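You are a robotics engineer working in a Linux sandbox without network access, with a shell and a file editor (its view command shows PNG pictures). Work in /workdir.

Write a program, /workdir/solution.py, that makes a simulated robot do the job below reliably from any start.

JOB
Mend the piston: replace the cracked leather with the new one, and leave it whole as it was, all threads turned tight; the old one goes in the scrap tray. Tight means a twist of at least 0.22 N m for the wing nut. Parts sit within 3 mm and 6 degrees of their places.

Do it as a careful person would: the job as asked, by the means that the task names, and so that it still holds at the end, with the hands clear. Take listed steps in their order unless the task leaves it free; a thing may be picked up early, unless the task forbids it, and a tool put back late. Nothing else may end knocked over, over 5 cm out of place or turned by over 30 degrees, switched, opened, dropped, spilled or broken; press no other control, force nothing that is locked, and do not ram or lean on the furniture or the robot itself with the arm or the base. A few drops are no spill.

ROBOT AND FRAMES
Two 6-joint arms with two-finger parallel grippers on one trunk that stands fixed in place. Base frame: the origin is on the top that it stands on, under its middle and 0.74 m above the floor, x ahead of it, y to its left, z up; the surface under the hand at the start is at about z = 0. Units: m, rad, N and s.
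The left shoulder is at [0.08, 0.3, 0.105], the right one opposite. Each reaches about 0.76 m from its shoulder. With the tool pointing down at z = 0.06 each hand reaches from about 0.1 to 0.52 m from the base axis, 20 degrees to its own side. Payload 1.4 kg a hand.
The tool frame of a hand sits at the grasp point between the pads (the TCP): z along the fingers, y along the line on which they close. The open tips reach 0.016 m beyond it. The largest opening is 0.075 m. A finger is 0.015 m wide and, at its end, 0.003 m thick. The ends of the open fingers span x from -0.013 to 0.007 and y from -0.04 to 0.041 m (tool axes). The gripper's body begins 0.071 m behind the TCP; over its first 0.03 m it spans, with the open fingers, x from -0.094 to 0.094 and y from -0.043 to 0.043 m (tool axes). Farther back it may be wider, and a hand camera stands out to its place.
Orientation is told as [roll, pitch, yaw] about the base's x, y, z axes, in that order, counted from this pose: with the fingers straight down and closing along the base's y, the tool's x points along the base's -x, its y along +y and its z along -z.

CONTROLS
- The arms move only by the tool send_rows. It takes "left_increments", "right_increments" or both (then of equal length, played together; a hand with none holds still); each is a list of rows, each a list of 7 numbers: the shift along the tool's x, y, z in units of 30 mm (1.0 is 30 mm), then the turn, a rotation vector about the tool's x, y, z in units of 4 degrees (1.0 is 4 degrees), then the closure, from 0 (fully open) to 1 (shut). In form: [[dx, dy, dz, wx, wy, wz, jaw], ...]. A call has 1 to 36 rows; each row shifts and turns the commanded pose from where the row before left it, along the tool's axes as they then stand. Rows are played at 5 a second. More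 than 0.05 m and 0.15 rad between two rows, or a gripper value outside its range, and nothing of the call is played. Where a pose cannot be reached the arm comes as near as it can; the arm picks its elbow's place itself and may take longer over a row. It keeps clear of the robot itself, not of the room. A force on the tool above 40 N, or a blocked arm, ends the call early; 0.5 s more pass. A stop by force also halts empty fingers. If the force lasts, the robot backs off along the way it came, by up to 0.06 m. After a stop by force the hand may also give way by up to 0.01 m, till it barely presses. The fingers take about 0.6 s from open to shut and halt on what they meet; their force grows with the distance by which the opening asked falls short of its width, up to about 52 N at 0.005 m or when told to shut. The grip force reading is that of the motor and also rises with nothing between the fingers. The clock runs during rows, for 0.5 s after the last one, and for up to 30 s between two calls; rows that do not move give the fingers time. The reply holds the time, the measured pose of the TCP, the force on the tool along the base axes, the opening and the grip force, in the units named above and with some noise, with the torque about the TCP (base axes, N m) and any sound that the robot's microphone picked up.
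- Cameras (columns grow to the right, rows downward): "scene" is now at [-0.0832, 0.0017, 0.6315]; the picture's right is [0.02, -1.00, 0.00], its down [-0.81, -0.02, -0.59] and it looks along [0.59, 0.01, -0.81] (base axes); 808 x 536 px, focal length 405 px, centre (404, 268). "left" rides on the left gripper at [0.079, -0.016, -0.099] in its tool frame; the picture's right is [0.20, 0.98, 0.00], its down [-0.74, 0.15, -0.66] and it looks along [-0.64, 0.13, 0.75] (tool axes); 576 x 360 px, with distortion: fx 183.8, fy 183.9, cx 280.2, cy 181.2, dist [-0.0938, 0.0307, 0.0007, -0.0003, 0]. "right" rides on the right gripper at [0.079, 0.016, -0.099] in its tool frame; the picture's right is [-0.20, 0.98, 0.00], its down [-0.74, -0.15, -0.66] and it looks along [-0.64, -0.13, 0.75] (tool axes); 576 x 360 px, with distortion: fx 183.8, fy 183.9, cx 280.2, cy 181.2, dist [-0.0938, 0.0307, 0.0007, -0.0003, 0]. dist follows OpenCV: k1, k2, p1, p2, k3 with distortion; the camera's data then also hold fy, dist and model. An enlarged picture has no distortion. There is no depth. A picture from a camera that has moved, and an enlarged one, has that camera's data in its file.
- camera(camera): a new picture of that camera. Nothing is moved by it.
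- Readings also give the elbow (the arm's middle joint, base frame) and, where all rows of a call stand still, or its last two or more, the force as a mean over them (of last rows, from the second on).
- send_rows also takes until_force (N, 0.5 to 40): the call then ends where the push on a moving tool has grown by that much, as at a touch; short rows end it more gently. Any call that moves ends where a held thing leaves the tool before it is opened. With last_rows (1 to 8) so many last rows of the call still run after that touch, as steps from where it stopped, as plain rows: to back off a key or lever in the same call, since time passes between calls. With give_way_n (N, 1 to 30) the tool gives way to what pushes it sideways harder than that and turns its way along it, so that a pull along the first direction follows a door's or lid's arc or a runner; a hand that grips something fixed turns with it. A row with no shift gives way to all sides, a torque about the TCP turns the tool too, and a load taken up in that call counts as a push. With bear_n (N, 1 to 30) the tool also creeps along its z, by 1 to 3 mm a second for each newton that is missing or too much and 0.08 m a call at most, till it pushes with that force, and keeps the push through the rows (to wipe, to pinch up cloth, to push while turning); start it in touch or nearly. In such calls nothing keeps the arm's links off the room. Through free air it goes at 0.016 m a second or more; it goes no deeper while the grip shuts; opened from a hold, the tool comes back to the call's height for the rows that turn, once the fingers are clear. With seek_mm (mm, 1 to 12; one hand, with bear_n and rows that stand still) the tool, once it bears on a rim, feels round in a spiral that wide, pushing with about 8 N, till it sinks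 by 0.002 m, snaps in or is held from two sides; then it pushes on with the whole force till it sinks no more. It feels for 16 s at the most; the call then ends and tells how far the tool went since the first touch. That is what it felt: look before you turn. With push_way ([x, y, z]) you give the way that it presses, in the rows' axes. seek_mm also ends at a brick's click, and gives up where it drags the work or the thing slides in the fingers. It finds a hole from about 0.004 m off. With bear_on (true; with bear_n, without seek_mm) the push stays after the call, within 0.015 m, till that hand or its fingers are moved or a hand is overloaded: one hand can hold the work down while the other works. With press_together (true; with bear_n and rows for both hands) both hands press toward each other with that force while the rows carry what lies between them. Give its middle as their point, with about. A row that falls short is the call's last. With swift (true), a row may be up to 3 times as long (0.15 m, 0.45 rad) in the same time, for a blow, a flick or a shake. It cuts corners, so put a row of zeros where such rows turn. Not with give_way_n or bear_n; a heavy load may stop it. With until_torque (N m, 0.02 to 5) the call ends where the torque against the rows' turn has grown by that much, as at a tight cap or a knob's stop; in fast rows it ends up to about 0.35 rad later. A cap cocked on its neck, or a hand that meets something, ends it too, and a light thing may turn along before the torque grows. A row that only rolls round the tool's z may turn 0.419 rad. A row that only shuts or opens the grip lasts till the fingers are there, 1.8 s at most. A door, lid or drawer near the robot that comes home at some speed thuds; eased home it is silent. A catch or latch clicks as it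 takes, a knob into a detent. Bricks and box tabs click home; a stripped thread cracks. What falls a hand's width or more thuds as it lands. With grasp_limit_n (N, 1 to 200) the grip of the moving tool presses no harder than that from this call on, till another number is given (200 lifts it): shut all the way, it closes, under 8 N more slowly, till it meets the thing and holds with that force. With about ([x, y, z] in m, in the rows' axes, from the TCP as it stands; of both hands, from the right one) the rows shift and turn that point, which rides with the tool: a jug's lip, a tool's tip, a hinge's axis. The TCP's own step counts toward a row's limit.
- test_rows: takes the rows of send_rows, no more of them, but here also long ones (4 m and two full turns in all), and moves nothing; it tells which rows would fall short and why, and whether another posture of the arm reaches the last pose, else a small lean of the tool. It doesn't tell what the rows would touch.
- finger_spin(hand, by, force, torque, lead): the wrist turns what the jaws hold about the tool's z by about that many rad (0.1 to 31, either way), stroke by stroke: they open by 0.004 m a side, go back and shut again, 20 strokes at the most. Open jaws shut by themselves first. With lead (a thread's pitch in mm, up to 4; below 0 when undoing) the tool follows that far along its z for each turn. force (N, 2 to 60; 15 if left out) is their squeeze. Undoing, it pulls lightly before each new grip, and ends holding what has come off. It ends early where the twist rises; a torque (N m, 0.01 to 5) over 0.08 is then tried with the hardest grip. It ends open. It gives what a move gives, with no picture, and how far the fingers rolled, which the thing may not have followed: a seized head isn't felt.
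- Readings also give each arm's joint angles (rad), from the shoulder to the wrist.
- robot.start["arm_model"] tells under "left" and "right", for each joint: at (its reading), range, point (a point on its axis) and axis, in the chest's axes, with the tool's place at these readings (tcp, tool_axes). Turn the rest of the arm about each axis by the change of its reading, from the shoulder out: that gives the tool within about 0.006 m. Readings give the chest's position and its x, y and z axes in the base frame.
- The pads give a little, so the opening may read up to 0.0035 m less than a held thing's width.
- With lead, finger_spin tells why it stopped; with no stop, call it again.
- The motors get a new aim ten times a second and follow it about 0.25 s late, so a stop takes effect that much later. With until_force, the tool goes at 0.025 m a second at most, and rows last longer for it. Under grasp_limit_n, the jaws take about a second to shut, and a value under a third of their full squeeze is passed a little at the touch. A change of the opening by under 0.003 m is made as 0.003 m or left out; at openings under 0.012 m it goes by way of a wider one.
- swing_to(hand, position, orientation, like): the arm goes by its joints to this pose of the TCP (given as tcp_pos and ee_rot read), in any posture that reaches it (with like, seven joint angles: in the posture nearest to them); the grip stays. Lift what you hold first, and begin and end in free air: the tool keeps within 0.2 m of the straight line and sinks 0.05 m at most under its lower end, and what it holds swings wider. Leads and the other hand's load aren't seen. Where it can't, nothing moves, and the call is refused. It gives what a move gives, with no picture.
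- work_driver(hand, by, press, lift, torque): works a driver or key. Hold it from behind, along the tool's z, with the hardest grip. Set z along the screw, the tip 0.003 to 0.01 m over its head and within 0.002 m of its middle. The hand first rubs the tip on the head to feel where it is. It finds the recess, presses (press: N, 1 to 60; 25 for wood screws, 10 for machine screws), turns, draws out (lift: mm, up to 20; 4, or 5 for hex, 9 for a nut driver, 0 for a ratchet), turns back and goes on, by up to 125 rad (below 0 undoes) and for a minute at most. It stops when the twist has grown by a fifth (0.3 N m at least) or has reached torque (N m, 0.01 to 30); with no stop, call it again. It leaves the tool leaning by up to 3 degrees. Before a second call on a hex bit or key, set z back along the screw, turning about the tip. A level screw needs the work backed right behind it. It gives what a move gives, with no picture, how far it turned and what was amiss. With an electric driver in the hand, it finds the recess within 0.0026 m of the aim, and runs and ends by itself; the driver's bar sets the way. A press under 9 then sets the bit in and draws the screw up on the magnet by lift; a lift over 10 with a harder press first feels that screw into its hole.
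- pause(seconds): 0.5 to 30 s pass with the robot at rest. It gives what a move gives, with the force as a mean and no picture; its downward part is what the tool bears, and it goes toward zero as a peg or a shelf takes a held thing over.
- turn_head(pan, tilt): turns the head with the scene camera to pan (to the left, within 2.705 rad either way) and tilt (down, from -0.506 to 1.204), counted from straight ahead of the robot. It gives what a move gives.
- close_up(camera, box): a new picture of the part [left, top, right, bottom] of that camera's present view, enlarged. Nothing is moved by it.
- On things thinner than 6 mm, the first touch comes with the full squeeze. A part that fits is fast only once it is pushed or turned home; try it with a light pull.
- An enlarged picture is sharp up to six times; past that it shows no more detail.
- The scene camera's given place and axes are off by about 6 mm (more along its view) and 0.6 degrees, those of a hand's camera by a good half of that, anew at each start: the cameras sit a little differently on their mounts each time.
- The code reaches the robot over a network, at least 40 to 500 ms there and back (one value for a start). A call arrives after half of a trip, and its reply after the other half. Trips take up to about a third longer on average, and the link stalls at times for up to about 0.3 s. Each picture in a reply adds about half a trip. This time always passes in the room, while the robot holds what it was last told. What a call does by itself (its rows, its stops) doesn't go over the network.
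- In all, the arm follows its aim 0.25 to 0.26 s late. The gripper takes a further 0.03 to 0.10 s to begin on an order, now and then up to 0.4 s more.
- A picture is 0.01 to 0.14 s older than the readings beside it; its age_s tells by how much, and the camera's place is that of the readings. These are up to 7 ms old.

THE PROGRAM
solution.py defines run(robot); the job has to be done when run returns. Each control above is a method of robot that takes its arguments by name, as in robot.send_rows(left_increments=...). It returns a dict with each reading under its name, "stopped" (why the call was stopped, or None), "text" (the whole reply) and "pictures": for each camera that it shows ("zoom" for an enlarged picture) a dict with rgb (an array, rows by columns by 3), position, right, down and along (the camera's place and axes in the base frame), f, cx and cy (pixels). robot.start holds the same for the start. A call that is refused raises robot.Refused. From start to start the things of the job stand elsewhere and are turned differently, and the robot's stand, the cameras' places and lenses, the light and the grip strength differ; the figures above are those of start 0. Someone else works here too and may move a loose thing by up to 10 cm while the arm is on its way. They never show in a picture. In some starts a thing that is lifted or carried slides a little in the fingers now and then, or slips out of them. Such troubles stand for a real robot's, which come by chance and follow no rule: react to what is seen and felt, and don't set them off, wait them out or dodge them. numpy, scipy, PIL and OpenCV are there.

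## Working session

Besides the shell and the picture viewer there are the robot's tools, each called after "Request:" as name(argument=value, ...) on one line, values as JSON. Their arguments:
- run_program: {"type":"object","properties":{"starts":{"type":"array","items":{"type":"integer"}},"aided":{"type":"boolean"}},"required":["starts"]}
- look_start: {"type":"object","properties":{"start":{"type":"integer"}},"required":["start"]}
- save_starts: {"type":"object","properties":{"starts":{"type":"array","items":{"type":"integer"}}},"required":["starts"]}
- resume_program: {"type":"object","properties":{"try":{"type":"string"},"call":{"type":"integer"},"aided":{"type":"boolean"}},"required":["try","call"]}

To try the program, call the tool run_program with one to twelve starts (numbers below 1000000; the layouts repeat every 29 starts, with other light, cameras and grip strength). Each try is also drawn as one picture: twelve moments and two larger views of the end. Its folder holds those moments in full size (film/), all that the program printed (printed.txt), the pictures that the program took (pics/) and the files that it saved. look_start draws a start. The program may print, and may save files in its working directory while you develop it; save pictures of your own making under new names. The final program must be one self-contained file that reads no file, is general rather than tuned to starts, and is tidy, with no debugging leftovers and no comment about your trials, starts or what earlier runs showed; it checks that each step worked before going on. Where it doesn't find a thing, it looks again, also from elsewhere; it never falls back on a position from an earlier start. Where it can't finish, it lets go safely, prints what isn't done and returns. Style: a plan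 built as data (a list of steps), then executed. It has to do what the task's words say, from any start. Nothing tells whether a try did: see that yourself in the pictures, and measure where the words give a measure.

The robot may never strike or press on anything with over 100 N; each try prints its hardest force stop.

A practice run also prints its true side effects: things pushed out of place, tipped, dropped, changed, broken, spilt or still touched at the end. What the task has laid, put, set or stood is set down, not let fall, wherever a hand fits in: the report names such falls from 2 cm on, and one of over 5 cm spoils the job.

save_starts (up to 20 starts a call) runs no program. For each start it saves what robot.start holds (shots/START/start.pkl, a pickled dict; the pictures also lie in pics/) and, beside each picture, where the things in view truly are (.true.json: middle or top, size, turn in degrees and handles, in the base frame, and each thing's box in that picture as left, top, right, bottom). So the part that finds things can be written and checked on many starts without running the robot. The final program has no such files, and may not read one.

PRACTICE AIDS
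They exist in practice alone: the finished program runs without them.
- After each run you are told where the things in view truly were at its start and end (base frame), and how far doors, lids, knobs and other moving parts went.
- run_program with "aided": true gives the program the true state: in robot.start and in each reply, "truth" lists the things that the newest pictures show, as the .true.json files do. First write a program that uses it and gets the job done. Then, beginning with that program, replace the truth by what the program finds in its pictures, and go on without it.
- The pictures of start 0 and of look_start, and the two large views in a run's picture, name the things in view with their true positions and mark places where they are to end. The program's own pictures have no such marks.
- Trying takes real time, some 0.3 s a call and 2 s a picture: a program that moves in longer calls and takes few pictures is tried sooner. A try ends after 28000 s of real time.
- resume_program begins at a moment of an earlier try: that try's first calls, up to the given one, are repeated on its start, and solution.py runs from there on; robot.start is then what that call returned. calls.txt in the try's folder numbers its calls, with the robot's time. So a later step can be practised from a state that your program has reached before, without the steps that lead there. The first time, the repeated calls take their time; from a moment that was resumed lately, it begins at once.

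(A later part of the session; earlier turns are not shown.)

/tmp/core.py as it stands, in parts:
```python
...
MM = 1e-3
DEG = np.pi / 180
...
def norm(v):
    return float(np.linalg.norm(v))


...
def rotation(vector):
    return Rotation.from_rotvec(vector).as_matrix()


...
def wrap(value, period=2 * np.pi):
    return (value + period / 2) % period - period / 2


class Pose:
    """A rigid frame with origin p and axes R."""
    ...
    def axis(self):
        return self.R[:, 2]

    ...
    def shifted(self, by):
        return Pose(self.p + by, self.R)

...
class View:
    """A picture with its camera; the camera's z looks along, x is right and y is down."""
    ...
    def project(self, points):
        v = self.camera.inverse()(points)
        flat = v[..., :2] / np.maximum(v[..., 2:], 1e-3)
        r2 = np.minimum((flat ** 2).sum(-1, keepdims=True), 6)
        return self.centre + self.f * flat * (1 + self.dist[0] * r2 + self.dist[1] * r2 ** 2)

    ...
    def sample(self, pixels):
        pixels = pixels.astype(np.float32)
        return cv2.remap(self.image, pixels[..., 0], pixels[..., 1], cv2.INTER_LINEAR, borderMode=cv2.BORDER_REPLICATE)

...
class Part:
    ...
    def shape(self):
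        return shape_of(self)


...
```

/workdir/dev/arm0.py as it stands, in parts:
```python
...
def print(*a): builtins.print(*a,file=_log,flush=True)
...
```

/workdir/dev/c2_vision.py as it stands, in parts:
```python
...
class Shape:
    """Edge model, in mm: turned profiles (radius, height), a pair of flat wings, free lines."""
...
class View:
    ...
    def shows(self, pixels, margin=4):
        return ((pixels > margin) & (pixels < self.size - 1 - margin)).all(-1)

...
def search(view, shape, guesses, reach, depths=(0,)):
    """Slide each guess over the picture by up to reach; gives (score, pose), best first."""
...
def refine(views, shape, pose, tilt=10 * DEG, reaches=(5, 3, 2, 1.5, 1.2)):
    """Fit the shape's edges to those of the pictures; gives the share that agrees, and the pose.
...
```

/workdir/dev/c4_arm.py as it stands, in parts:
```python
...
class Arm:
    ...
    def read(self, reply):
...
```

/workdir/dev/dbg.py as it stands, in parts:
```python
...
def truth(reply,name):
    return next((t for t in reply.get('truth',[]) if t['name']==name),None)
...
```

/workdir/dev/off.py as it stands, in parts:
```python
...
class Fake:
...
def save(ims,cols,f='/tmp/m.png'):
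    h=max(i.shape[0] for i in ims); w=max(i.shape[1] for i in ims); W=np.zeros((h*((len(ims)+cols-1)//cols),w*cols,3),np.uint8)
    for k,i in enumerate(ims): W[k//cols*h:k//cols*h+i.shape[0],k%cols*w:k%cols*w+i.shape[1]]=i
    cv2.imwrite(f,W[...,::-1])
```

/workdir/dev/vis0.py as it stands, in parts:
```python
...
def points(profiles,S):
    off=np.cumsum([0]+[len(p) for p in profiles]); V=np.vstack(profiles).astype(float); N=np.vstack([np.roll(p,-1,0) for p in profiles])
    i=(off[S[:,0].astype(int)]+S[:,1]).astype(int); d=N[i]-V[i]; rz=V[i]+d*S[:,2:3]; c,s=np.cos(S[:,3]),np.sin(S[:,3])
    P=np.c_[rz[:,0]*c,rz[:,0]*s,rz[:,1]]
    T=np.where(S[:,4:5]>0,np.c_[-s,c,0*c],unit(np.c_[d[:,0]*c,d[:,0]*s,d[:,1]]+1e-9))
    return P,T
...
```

View /tmp/m.png

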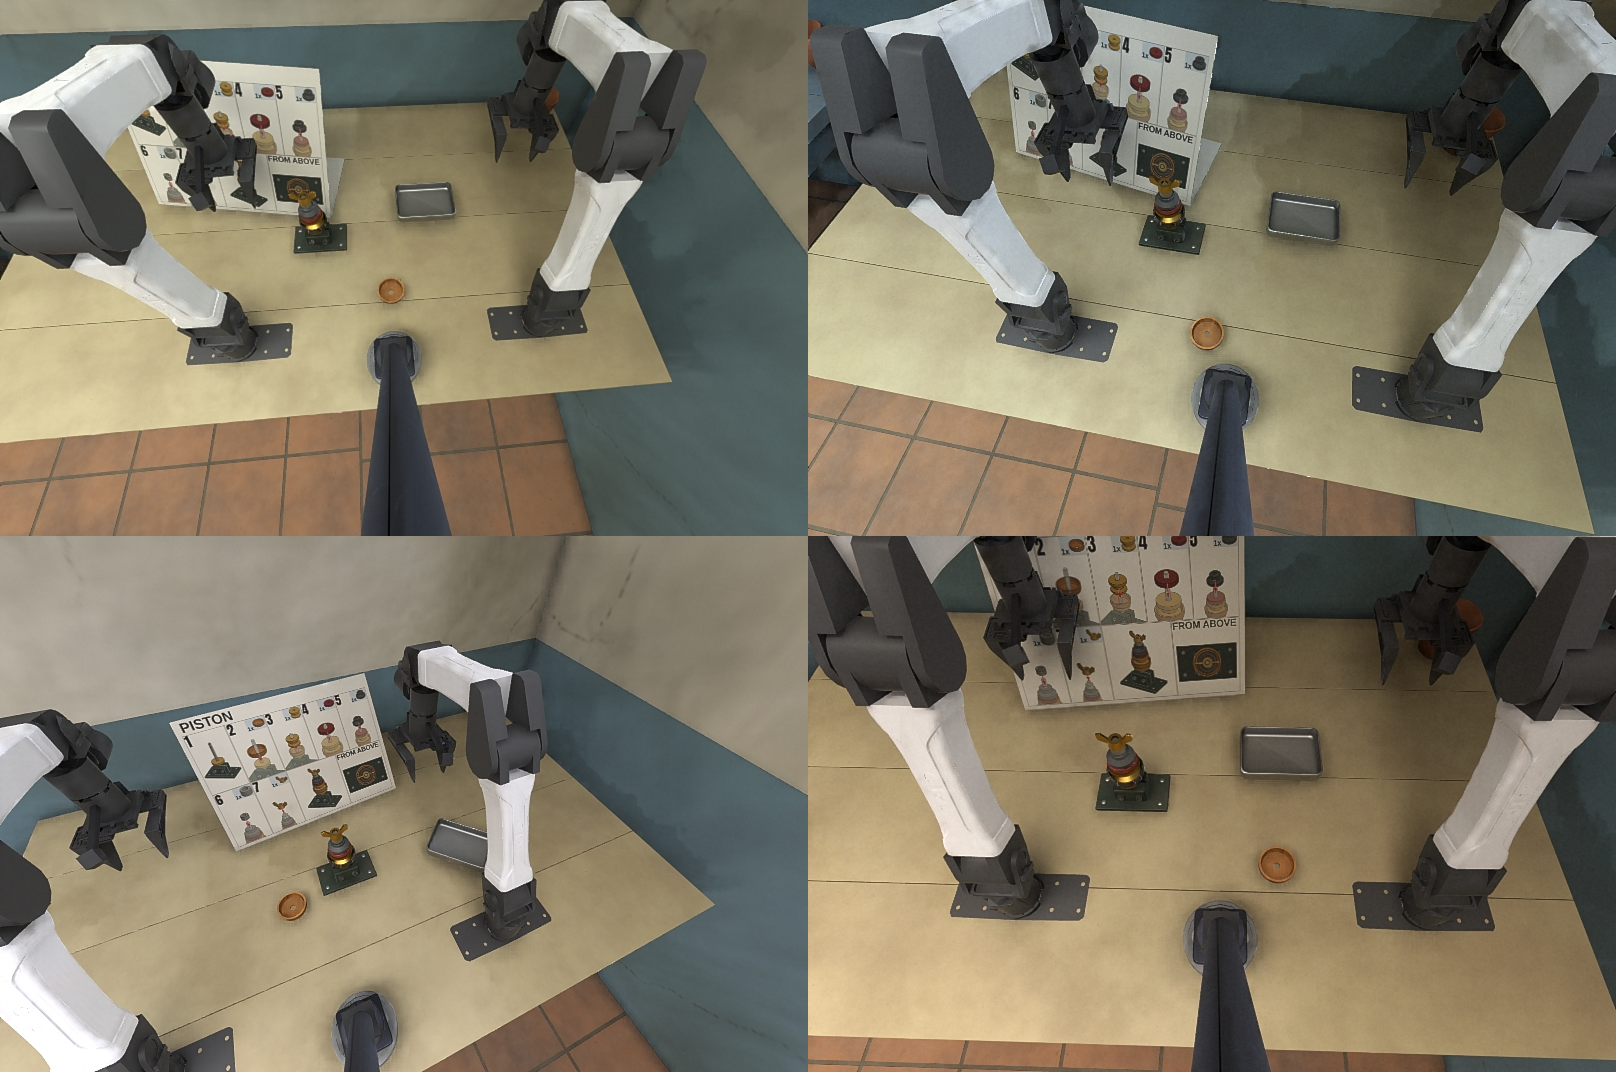

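```bash
cd /workdir/dev; cat > /tmp/a.py <<'E'
exec(open('/workdir/dev/off.py').read())
def tp(t): return Pose([*t['centre'][:2],0],rotation(Z*t['yaw']*DEG))
def rect(v,P,o,u,w,nu,nw,k):
    a,b=np.meshgrid(np.arange(nu*k)/k,np.arange(nw*k)/k)
    pts=P((o+a[...,None]*u+b[...,None]*w)*MM); return v.sample(v.project(pts)).astype(np.uint8)
ims=[]
f=Fake(5); v=View(f.start['pictures']['scene']); P=tp(f.truth['piston leaflet'])
v.image=v.rgb.astype(np.float32)
for lean in (20,25,30):
    up=np.array([0,np.sin(lean*DEG),np.cos(lean*DEG)]); ims.append(rect(v,P,np.array([-230,-96.5,0])+up*320,X,-up,460,340,1))
for n in (0,26,7):
    f=Fake(n); v=View(f.start['pictures']['scene']); v.image=v.rgb.astype(np.float32); ims.append(rect(v,tp(f.truth['scrap tray']),np.array([-85,60,24]),X,-Y,170,120,2.7))
save(ims,3)
E
python3 /tmp/a.py
```

```text
(no output)
```

View /tmp/m.png

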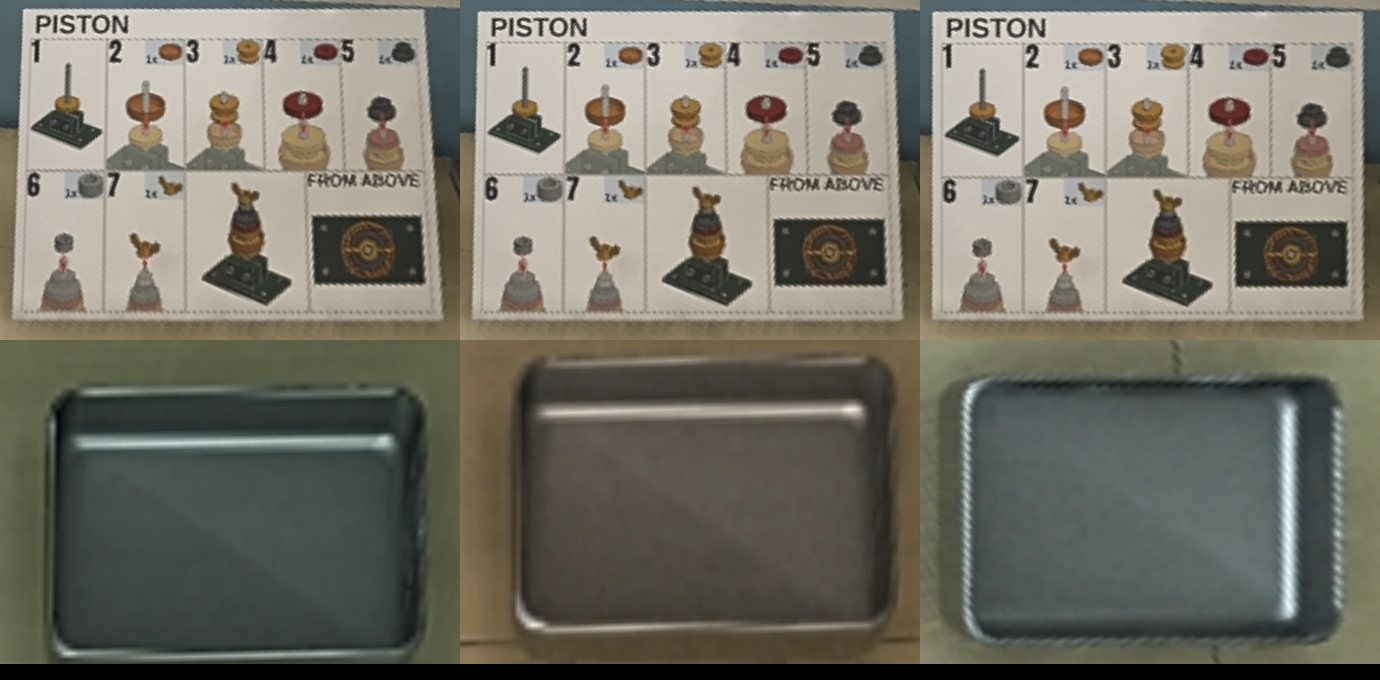

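```bash
cd /workdir/dev; cp c3_parts.py old_c3.txt; cp c4_arm.py old_c4.txt
cat > c3_parts.py <<'E'
# ---------------------------------------------------------------- the things

@dataclass(frozen=True)
class Grip:
    """How a part is held. Heights count from its foot, sideways offsets from its axis."""
    width: float                # the opening while it is held
    tips: float                 # height of the fingertips
    force: float = 40
    aside: float = 0.0
    tilt: float = 20 * DEG
    opening: float = 0.075      # on the way to it
    release: float = 0.075
    shut: float = 0.0


class Thing:
    """Anything that is looked for; turns lists the ways it may stand, about the vertical."""

    def __init__(self, name, shape, turns=(0,)):
        self.name, self.shape = name, shape
        self.points = shape.fixed[:, :3] * MM
        self.radius, self.height = np.hypot(*self.points.T[:2]).max(), self.points[:, 2].max()
        self.stances = [Pose(R=rotation(Z * turn * DEG)) for turn in turns]


class Part(Thing):
    """A turned part: its section as (radius, height) in mm, and the height of its foot on the rod."""

    def __init__(self, name, profile, seat, grip, weight=0.0, wing=None):
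        step = min(1.2, max(r for r, _ in profile) / 16)
        super().__init__(name, Shape([profile], wing, step=step), range(0, 180, 12) if wing else (0,))
        self.profile, self.seat, self.grip, self.weight = profile, seat, grip, weight


CUP = ((5.5, 0), (25.3, 0), (27.5, 2.3), (28.5, 15), (25.5, 15), (24, 3.3), (5.5, 3.3))
OLD = Part("cracked leather", CUP, 0.066, Grip(0.053, 0.004, release=0.064, shut=0.053))
NEW = Part("new leather", CUP, 0.066, Grip(0.0036, 0.007, aside=0.0265, tilt=35 * DEG, opening=0.024, release=0.014))
SEAT = Part("valve seat", ((5.5, 1), (6.5, 0), (21, 0), (22.5, 2), (22.5, 6), (15, 11), (15, 20.5), (24, 23), (24, 30), (5.5, 30)),
            0.069, Grip(0.0468, 0.019, force=50), weight=3.0)
DISC = Part("valve disc", ((5.5, 0), (22, 0), (22, 9), (5.5, 9)), 0.099, Grip(0.041, 0.003, force=30))
WEIGHT = Part("valve weight", ((5.5, 0), (18.5, 0), (20.5, 2), (20.5, 8), (14, 14), (14, 21), (13, 22), (5.5, 22)),
              0.108, Grip(0.027, 0.014), weight=1.3)
COLLAR = Part("collar", ((5.5, 0), (9.8, 0), (10.5, 0.7), (10.5, 11.3), (9.8, 12), (5.5, 12)), 0.130, Grip(0.020, 0.003))
NUT = Part("wing nut", ((5.25, 0), (12, 0), (9.5, 13), (5.25, 13)), 0.142, Grip(0.0228, 0.002),
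           wing=((11.3, 4), (24, 11.5), (25, 22), (18.5, 24), (9.5, 13)))

ROD = ((0, 57.5), (24, 57.5), (24, 66), (5, 66), (5, 135), (5, 148.5), (4, 149), (4, 152), (0, 152))
ROD_TOP = 0.152
PITCH = 0.0015


@lru_cache(None)
def piston_with(*parts):
    """The rod with these parts on it, as far as it is round."""
    return Thing("piston", Shape([ROD] + [np.array(part.profile) + [0, part.seat / MM] for part in parts]))


TRAY = Thing("scrap tray", Shape(lines=[[(x * s, y * s, 23) for x, y in (
    (-70, 38), (-66.5, 46.5), (-58, 50), (58, 50), (66.5, 46.5), (70, 38), (70, -38))] for s in (-1, 1)], step=2),
    turns=range(0, 180, 9))
TRAY_FLOOR = 0.004
LEAFLET = Thing("leaflet", Shape(lines=[[(0, -210, 2), (0, 210, 2), (152, 210, 265), (152, -210, 265), (0, -210, 2)]], step=8),
                turns=range(-32, 33, 4))
FINGERS = Shape(lines=[[(6.1, s * 45.4, -13), (7.4, s * 39.1, 12.3), (7.4, s * 37.5, 12.3), (-4.2, s * 37.7, 13.7),
                        (-16, s * 37.5, -0.4)] for s in (-1, 1)], step=0.4)
TIP = np.array([0.0015, 0, 0.013])      # between the fingertips, in the tool's frame


E
python3 - <<'E'
s=open('c2_vision.py').read()
s=s.rstrip('\n')+'''


def scan(view, shape, stances, places, spacing):
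    """Look for the shape standing on the table around the places; gives (share, pose), best first."""
    def grounded(pose, stance):
        eye = view.camera.p
        return Pose(eye + (pose.p - eye) * (eye[2] - stance.p[2]) / (eye[2] - pose.p[2]), stance.R)

    places = places[view.shows(view.project(places), -40)]
    rough = [(score, grounded(pose, stance)) for stance in stances
             for score, pose in search(view, shape, [stance.shifted(place) for place in places], 0.6 * spacing)]
    kept = []
    for _, pose in sorted(rough, key=lambda entry: -entry[0]):
        if len(kept) < 12 and all(norm(pose.p - other.p) + norm(pose.R - other.R) > 0.015 for other in kept):
            kept.append(pose)
    fits = [refine([view], shape, pose, 2 * DEG) for _, pose in search(view, shape, kept, 0.008)[:6]]
    return sorted(fits, key=lambda fit: -fit[0])


def grid(xs, ys, spacing):
    """Points on the table between the given bounds."""
    return np.array([(x, y, 0) for x in np.arange(xs[0], xs[1] + 1e-6, spacing) for y in np.arange(ys[0], ys[1] + 1e-6, spacing)])


'''
open('c2_vision.py','w').write(s)
E
cat > t_scan.py <<'E'
exec(open('/workdir/dev/off.py').read())
import time
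which=sys.argv[1]
for n in range(29):
    f=Fake(n); v=View(f.start['pictures']['scene']); t0=time.time()
    thing,name,pl,sp={'p':(piston_with(OLD,SEAT,DISC,WEIGHT,COLLAR,NUT),'wing nut',grid((.1,.45),(-.45,.45),.07),.07),'l':(NEW,'new leather',grid((.05,.5),(-.5,.5),.07),.07),
      't':(TRAY,'scrap tray',grid((.1,.5),(-.5,.5),.07),.07),'f':(LEAFLET,'piston leaflet',grid((.3,.6),(-.42,.42),.06),.06)}[which]
    r=scan(v,thing.shape,thing.stances,pl,sp); T=f.truth[name]; c=np.array([*T['centre'][:2],0])
    if which=='f': c=c-rotation(Z*(T['yaw']+90)*DEG)@X*.0965
    print(n,'%.1fs'%(time.time()-t0),' '.join('%.2f(%d)'%(q,norm((p.p-c)[:2])*1e3) for q,p in r),'z %.0f yaw %.0f'%(r[0][1].p[2]*1e3,wrap(np.arctan2(*r[0][1].R[1::-1,0])/DEG-T['yaw']-(90 if which=='f' else 0),180)),flush=True)
E
(python3 t_scan.py p > /tmp/p.txt; python3 t_scan.py f > /tmp/f.txt) & (python3 t_scan.py l >/tmp/l.txt; python3 t_scan.py t > /tmp/t.txt); wait; paste /tmp/p.txt /tmp/l.txt | cut -c1-200; paste /tmp/t.txt /tmp/f.txt | cut -c1-200
```

```text
0 1.7s 0.77(5) 0.54(78) 0.54(80) 0.44(170) 0.44(174) 0.34(209) z -4 yaw 90	0 0.6s 0.85(3) 0.60(86) 0.55(307) 0.51(119) 0.41(379) 0.41(356) z -16 yaw -82
1 1.5s 0.73(14) 0.50(69) 0.46(151) 0.44(51) 0.39(200) 0.39(204) z -14 yaw 90	1 0.6s 0.91(20) 0.91(20) 0.67(84) 0.62(362) 0.42(362) 0.38(227) z -21 yaw -24
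2 1.7s 0.79(8) 0.59(150) 0.47(175) 0.33(201) 0.33(202) 0.30(497) z -10 yaw 90	2 0.8s 0.88(8) 0.82(393) 0.55(195) 0.47(411) 0.39(227) 0.36(293) z -11 yaw 50
3 1.8s 0.74(2) 0.59(162) 0.46(156) 0.40(139) 0.36(233) 0.26(264) z -6 yaw 90	3 0.8s 0.82(5) 0.66(472) 0.63(210) 0.55(391) 0.52(476) 0.44(133) z -17 yaw 25
4 2.0s 0.77(10) 0.65(12) 0.58(40) 0.56(125) 0.55(113) 0.41(206) z -2 yaw -90	4 0.7s 0.87(12) 0.64(212) 0.53(351) 0.46(221) 0.44(132) 0.36(300) z -7 yaw 42
5 1.9s 0.71(6) 0.58(131) 0.57(132) 0.48(67) 0.48(118) 0.34(311) z 1 yaw 90	5 0.5s 0.86(6) 0.63(137) 0.59(273) 0.53(218) 0.50(316) 0.50(309) z -7 yaw 37
6 1.7s 0.77(13) 0.56(192) 0.51(39) 0.43(206) 0.32(225) 0.30(516) z -2 yaw 90	6 0.5s 0.86(15) 0.80(13) 0.57(249) 0.50(131) 0.46(198) 0.33(226) z -16 yaw -52
7 2.0s 0.74(2) 0.58(114) 0.52(172) 0.51(191) 0.41(159) 0.33(186) z -3 yaw 90	7 0.7s 0.83(7) 0.80(4) 0.75(338) 0.62(89) 0.60(184) 0.43(454) z -17 yaw 27
8 1.6s 0.77(16) 0.76(15) 0.60(185) 0.52(281) 0.50(230) 0.27(484) z -9 yaw 90	8 0.5s 0.86(16) 0.86(15) 0.61(250) 0.38(145) 0.38(211) 0.30(204) z -21 yaw -31
9 1.6s 0.70(3) 0.51(88) 0.47(225) 0.45(67) 0.45(181) 0.40(205) z -8 yaw 90	9 0.5s 0.87(0) 0.70(205) 0.65(270) 0.65(147) 0.63(95) 0.37(200) z -16 yaw -41
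10 1.7s 0.71(4) 0.58(60) 0.56(257) 0.44(199) 0.35(205) 0.28(165) z 3 yaw 90	10 0.5s 0.83(7) 0.59(399) 0.58(322) 0.54(300) 0.53(509) 0.34(91) z -8 yaw -11
11 2.3s 0.78(12) 0.78(12) 0.60(67) 0.60(132) 0.58(133) 0.48(228) z -7 yaw 90	11 0.5s 0.88(14) 0.86(13) 0.66(166) 0.39(134) 0.38(329) 0.36(75) z -13 yaw -89
12 2.4s 0.74(14) 0.59(160) 0.50(158) 0.46(231) 0.29(506) 0.29(254) z -14 yaw 90	12 0.8s 0.86(12) 0.63(408) 0.58(241) 0.48(183) 0.44(101) 0.40(330) z -17 yaw -45
13 1.9s 0.68(3) 0.57(107) 0.54(260) 0.43(163) 0.31(238) 0.30(515) z -8 yaw 90	13 0.6s 0.80(1) 0.61(168) 0.60(349) 0.54(359) 0.46(74) 0.44(169) z -12 yaw -37
14 2.2s 0.64(11) 0.63(10) 0.55(174) 0.42(237) 0.39(157) 0.23(249) z 12 yaw 90	14 0.5s 0.89(11) 0.83(8) 0.67(387) 0.58(263) 0.45(240) 0.43(90) z -28 yaw -47
15 2.2s 0.76(13) 0.57(163) 0.46(140) 0.40(154) 0.39(214) 0.37(131) z -14 yaw 90	15 0.6s 0.77(15) 0.72(309) 0.67(205) 0.53(406) 0.51(383) 0.37(250) z -17 yaw -17
16 2.2s 0.73(4) 0.69(3) 0.62(142) 0.62(75) 0.48(349) 0.46(159) z 6 yaw 90	16 0.5s 0.87(5) 0.60(186) 0.43(181) 0.43(171) 0.33(320) 0.30(267) z -3 yaw -70
17 2.1s 0.72(10) 0.52(131) 0.50(207) 0.48(67) 0.42(609) 0.35(197) z -5 yaw 90	17 0.5s 0.82(16) 0.69(132) 0.63(140) 0.62(256) 0.42(303) 0.41(380) z -15 yaw -80
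18 2.4s 0.79(8) 0.67(219) 0.64(20) 0.58(43) 0.36(201) 0.27(250) z 14 yaw -90	18 0.5s 0.88(13) 0.68(414) 0.57(296) 0.45(302) 0.36(184) 0.29(55) z -15 yaw 42
19 2.2s 0.70(16) 0.54(175) 0.44(187) 0.36(208) 0.36(210) 0.25(269) z 5 yaw 90	19 0.5s 0.81(15) 0.72(200) 0.58(467) 0.42(385) 0.25(304) 0.00(545) z 0 yaw -63
20 1.6s 0.70(20) 0.57(84) 0.56(71) 0.44(156) 0.41(265) 0.32(203) z -14 yaw -90	20 0.5s 0.79(22) 0.79(22) 0.57(79) 0.41(136) 0.40(366) 0.32(241) z -16 yaw -90
21 1.6s 0.75(13) 0.74(10) 0.65(61) 0.48(137) 0.42(87) 0.42(209) z -2 yaw -90	21 0.5s 0.81(18) 0.74(208) 0.67(92) 0.56(210) 0.40(377) 0.33(285) z -9 yaw -85
22 2.0s 0.73(6) 0.49(183) 0.46(186) 0.45(176) 0.44(193) 0.40(158) z -21 yaw -90	22 0.5s 0.81(7) 0.76(339) 0.53(201) 0.52(394) 0.50(373) 0.39(114) z -25 yaw -17
23 2.2s 0.73(14) 0.72(15) 0.63(225) 0.47(159) 0.46(267) 0.31(235) z -5 yaw 90	23 0.5s 0.82(14) 0.67(255) 0.60(365) 0.56(235) 0.44(235) 0.41(178) z -17 yaw -90
24 2.2s 0.81(15) 0.52(185) 0.50(264) 0.50(105) 0.50(166) 0.40(202) z -14 yaw 90	24 0.5s 0.86(22) 0.64(100) 0.52(148) 0.50(241) 0.40(355) 0.38(203) z -21 yaw -37
25 2.2s 0.75(6) 0.69(9) 0.68(76) 0.55(160) 0.53(167) 0.45(158) z 7 yaw 90	25 0.5s 0.95(10) 0.94(11) 0.64(218) 0.44(206) 0.44(276) 0.42(125) z -7 yaw -7
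26 1.8s 0.71(2) 0.58(19) 0.57(280) 0.56(22) 0.41(65) 0.38(207) z 5 yaw -90	26 0.7s 0.84(12) 0.83(6) 0.71(429) 0.62(334) 0.51(501) 0.41(493) z -20 yaw -56
27 1.6s 0.80(12) 0.62(65) 0.52(143) 0.50(290) 0.40(111) 0.40(469) z 1 yaw 90	27 0.8s 0.83(14) 0.71(348) 0.62(229) 0.57(557) 0.44(204) 0.38(267) z -8 yaw 79
28 1.9s 0.78(10) 0.62(190) 0.53(81) 0.51(166) 0.46(74) 0.38(510) z -17 yaw 90	28 0.7s 0.87(12) 0.72(323) 0.59(351) 0.59(203) 0.57(373) 0.45(256) z -21 yaw 27
0 5.7s 0.96(5) 0.69(476) 0.69(11) 0.60(9) 0.59(7) 0.48(18) z -12 yaw -0	0 9.2s 0.84(3) 0.81(5) 0.81(5) 0.81(5) 0.81(5) 0.81(5) z -3 yaw -1
1 4.5s 0.96(14) 0.96(7) 0.74(14) 0.63(21) 0.60(20) 0.58(17) z -15 yaw 1	1 8.4s 0.76(11) 0.76(11) 0.76(11) 0.76(11) 0.75(11) 0.73(10) z -5 yaw 0
2 6.4s 0.97(11) 0.70(22) 0.69(204) 0.63(13) 0.60(25) 0.60(19) z -23 yaw -0	2 8.5s 0.84(10) 0.83(7) 0.72(7) 0.69(21) 0.64(161) 0.51(16) z -11 yaw -0
3 5.1s 0.96(9) 0.96(10) 0.95(4) 0.72(437) 0.70(274) 0.49(31) z -20 yaw -0	3 8.2s 0.72(2) 0.71(2) 0.71(2) 0.67(9) 0.59(17) 0.57(15) z -5 yaw -0
4 4.7s 0.98(6) 0.98(22) 0.97(16) 0.90(30) 0.61(22) 0.60(5) z -17 yaw -0	4 8.3s 0.88(14) 0.86(19) 0.86(14) 0.84(14) 0.83(14) 0.65(9) z -0 yaw 0
5 4.2s 0.95(853) 0.87(5) 0.77(29) 0.70(9) 0.68(8) 0.68(9) z 7 yaw -3	5 6.9s 1.00(11) 1.00(11) 0.96(6) 0.96(6) 0.96(9) 0.83(5) z 9 yaw -1
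6 4.6s 0.96(19) 0.96(19) 0.69(29) 0.64(25) 0.64(317) 0.63(17) z -11 yaw 0	6 8.5s 0.84(15) 0.84(15) 0.84(15) 0.84(15) 0.50(180) 0.45(139) z 4 yaw 1
7 5.0s 0.96(7) 0.95(15) 0.82(229) 0.74(16) 0.67(16) 0.58(9) z -28 yaw -0	7 9.4s 0.86(2) 0.86(3) 0.86(3) 0.58(426) 0.57(425) 0.52(4) z 2 yaw 2
8 4.8s 0.93(17) 0.85(6) 0.69(13) 0.60(5) 0.55(14) 0.54(15) z -17 yaw -0	8 9.1s 0.84(13) 0.84(12) 0.84(12) 0.84(12) 0.82(19) 0.73(8) z 0 yaw -0
9 4.6s 0.99(4) 0.99(4) 0.96(14) 0.92(230) 0.91(230) 0.91(230) z -15 yaw -1	9 6.5s 0.87(4) 0.87(3) 0.87(3) 0.87(3) 0.86(4) 0.86(4) z -5 yaw 0
10 4.1s 0.99(8) 0.99(8) 0.99(9) 0.62(11) 0.57(6) 0.48(257) z -5 yaw -0	10 8.2s 0.84(5) 0.82(7) 0.78(6) 0.74(10) 0.71(17) 0.47(13) z 8 yaw 1
11 4.7s 0.98(13) 0.97(13) 0.96(20) 0.95(15) 0.68(28) 0.55(1) z -14 yaw -1	11 7.9s 0.83(12) 0.83(12) 0.83(9) 0.82(9) 0.82(9) 0.67(3) z -2 yaw -1
12 4.1s 0.95(15) 0.77(10) 0.66(31) 0.65(20) 0.60(13) 0.56(7) z -16 yaw -1	12 9.5s 0.87(10) 0.87(10) 0.87(14) 0.82(15) 0.65(13) 0.59(13) z -2 yaw -1
13 4.3s 0.96(8) 0.87(23) 0.83(22) 0.68(412) 0.64(12) 0.63(17) z -19 yaw -1	13 7.6s 0.87(5) 0.87(5) 0.87(5) 0.87(5) 0.87(5) 0.87(5) z 1 yaw 1
14 4.3s 0.94(11) 0.94(11) 0.94(11) 0.93(10) 0.65(17) 0.61(14) z -6 yaw -1	14 8.0s 0.71(10) 0.70(11) 0.68(13) 0.64(17) 0.63(17) 0.58(28) z 12 yaw 3
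15 6.5s 0.97(18) 0.87(16) 0.85(14) 0.79(275) 0.59(21) 0.58(11) z -15 yaw 1	15 8.6s 0.58(11) 0.57(12) 0.56(12) 0.48(47) 0.43(401) 0.41(406) z -4 yaw 1
16 6.3s 0.96(5) 0.88(6) 0.81(306) 0.81(306) 0.64(13) 0.62(5) z -3 yaw -0	16 8.2s 0.88(1) 0.83(3) 0.72(26) 0.69(12) 0.59(20) 0.54(30) z 14 yaw 1
17 6.2s 0.94(12) 0.94(12) 0.94(21) 0.91(306) 0.87(320) 0.68(12) z -16 yaw 1	17 8.4s 0.89(12) 0.88(12) 0.88(12) 0.77(457) 0.75(456) 0.72(455) z -1 yaw 2
18 6.2s 0.95(8) 0.95(4) 0.95(8) 0.78(7) 0.54(10) 0.51(14) z 1 yaw -0	18 8.1s 0.84(11) 0.77(31) 0.73(27) 0.67(35) 0.64(16) 0.64(18) z 18 yaw -0
19 4.8s 0.98(18) 0.59(428) 0.59(17) 0.55(17) 0.54(12) 0.48(20) z 2 yaw 0	19 7.7s 0.83(15) 0.83(16) 0.83(15) 0.83(16) 0.58(426) 0.55(428) z 5 yaw 1
20 4.8s 0.94(16) 0.94(31) 0.93(21) 0.64(22) 0.61(20) 0.55(18) z -14 yaw -0	20 7.5s 0.78(14) 0.78(15) 0.78(14) 0.73(5) 0.59(12) 0.43(416) z 1 yaw 1
21 4.4s 0.96(15) 0.94(16) 0.93(8) 0.92(25) 0.70(15) 0.60(20) z -6 yaw -0	21 6.5s 0.76(14) 0.76(14) 0.76(14) 0.74(18) 0.45(11) 0.42(11) z 2 yaw 0
22 4.7s 0.96(15) 0.96(15) 0.79(198) 0.64(10) 0.59(11) 0.55(13) z -35 yaw -0	22 7.8s 0.80(15) 0.76(6) 0.72(22) 0.64(22) 0.53(21) 0.46(7) z 6 yaw -0
23 3.9s 0.99(15) 0.99(15) 0.99(15) 0.68(28) 0.67(25) 0.64(12) z -13 yaw -1	23 6.7s 0.77(13) 0.73(13) 0.68(22) 0.61(24) 0.57(125) 0.41(421) z 3 yaw 1
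24 5.9s 0.96(20) 0.95(20) 0.95(20) 0.86(10) 0.71(15) 0.57(8) z -19 yaw 1	24 8.1s 0.79(13) 0.79(13) 0.76(13) 0.74(11) 0.70(4) 0.62(7) z -7 yaw 2
25 5.7s 1.00(9) 0.93(5) 0.92(4) 0.71(22) 0.70(13) 0.62(11) z 2 yaw 0	25 6.4s 0.86(3) 0.75(28) 0.74(12) 0.73(12) 0.69(8) 0.69(8) z 14 yaw 1
26 5.0s 0.93(8) 0.68(231) 0.65(208) 0.59(12) 0.56(13) 0.54(2) z -4 yaw 1	26 8.1s 0.92(7) 0.90(7) 0.81(243) 0.72(9) 0.60(11) 0.48(14) z 15 yaw 0
27 4.4s 0.98(12) 0.92(5) 0.64(19) 0.63(17) 0.63(29) 0.62(17) z -3 yaw -0	27 7.4s 0.78(11) 0.78(11) 0.78(11) 0.77(12) 0.70(14) 0.60(9) z 4 yaw -0
28 4.1s 0.99(16) 0.97(16) 0.87(229) 0.86(225) 0.63(20) 0.55(3) z -23 yaw 0	28 6.9s 0.87(12) 0.86(12) 0.86(12) 0.86(12) 0.71(27) 0.62(14) z -15 yaw 1
```

```bash
cd /workdir; cat runs/*/log.txt | grep -o "gap [0-9.]* [-0-9.]* .*" | cut -d' ' -f4- | sed 's/[0-9.]\+/N/g' | sort | uniq -c | sort -rn | head -20 | cut -c1-330
```

```text
    213 
     75 []
     16 stopped in row N (left hand): the force on the tool changed by as much as was asked; the commanded pose now lies on the row's line, as far along as the tool got stopped in row N (left hand): the force on the tool changed by as much as was asked; the commanded pose now lies on the row's line, as far along as the tool got
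      7  left hand out of reach, approached as far as the arm can: row N (row N: joint N at its end (N is at the shoulder); short by N m and N rad)
      2 stopped in row N (right hand): the held thing left the tool; the commanded pose is now the measured one stopped in row N (right hand): the held thing left the tool; the commanded pose is now the measured one
      2 stopped in row N (left hand): the held thing left the tool; the commanded pose is now the measured one stopped in row N (left hand): the held thing left the tool; the commanded pose is now the measured one
      2 stopped in row N (left hand): the force on the tool passed its limit at N N (the readings are from after the stop); the commanded pose is now the measured one stops so far: N, the hardest at N N stopped in row N (left hand): the force on the tool passed its limit at N N (the readings are from after the stop); the command
      1 stopped in row N (right hand): the force on the tool changed by as much as was asked; the commanded pose now lies on the row's line, as far along as the tool got stopped in row N (right hand): the force on the tool changed by as much as was asked; the commanded pose now lies on the row's line, as far along as the tool go
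      1 stopped in row N (left hand): it sank and bears again, or is held from two sides; the commanded pose is now the measured one the left tool went since the first touch: [-N, -N, -N] stopped in row N (left hand): it sank and bears again, or is held from two sides; the commanded pose is now the measured one
      1  the left tool went since the first touch: [N, -N, -N]
      1  the left tool went since the first touch: [-N, N, -N]
```

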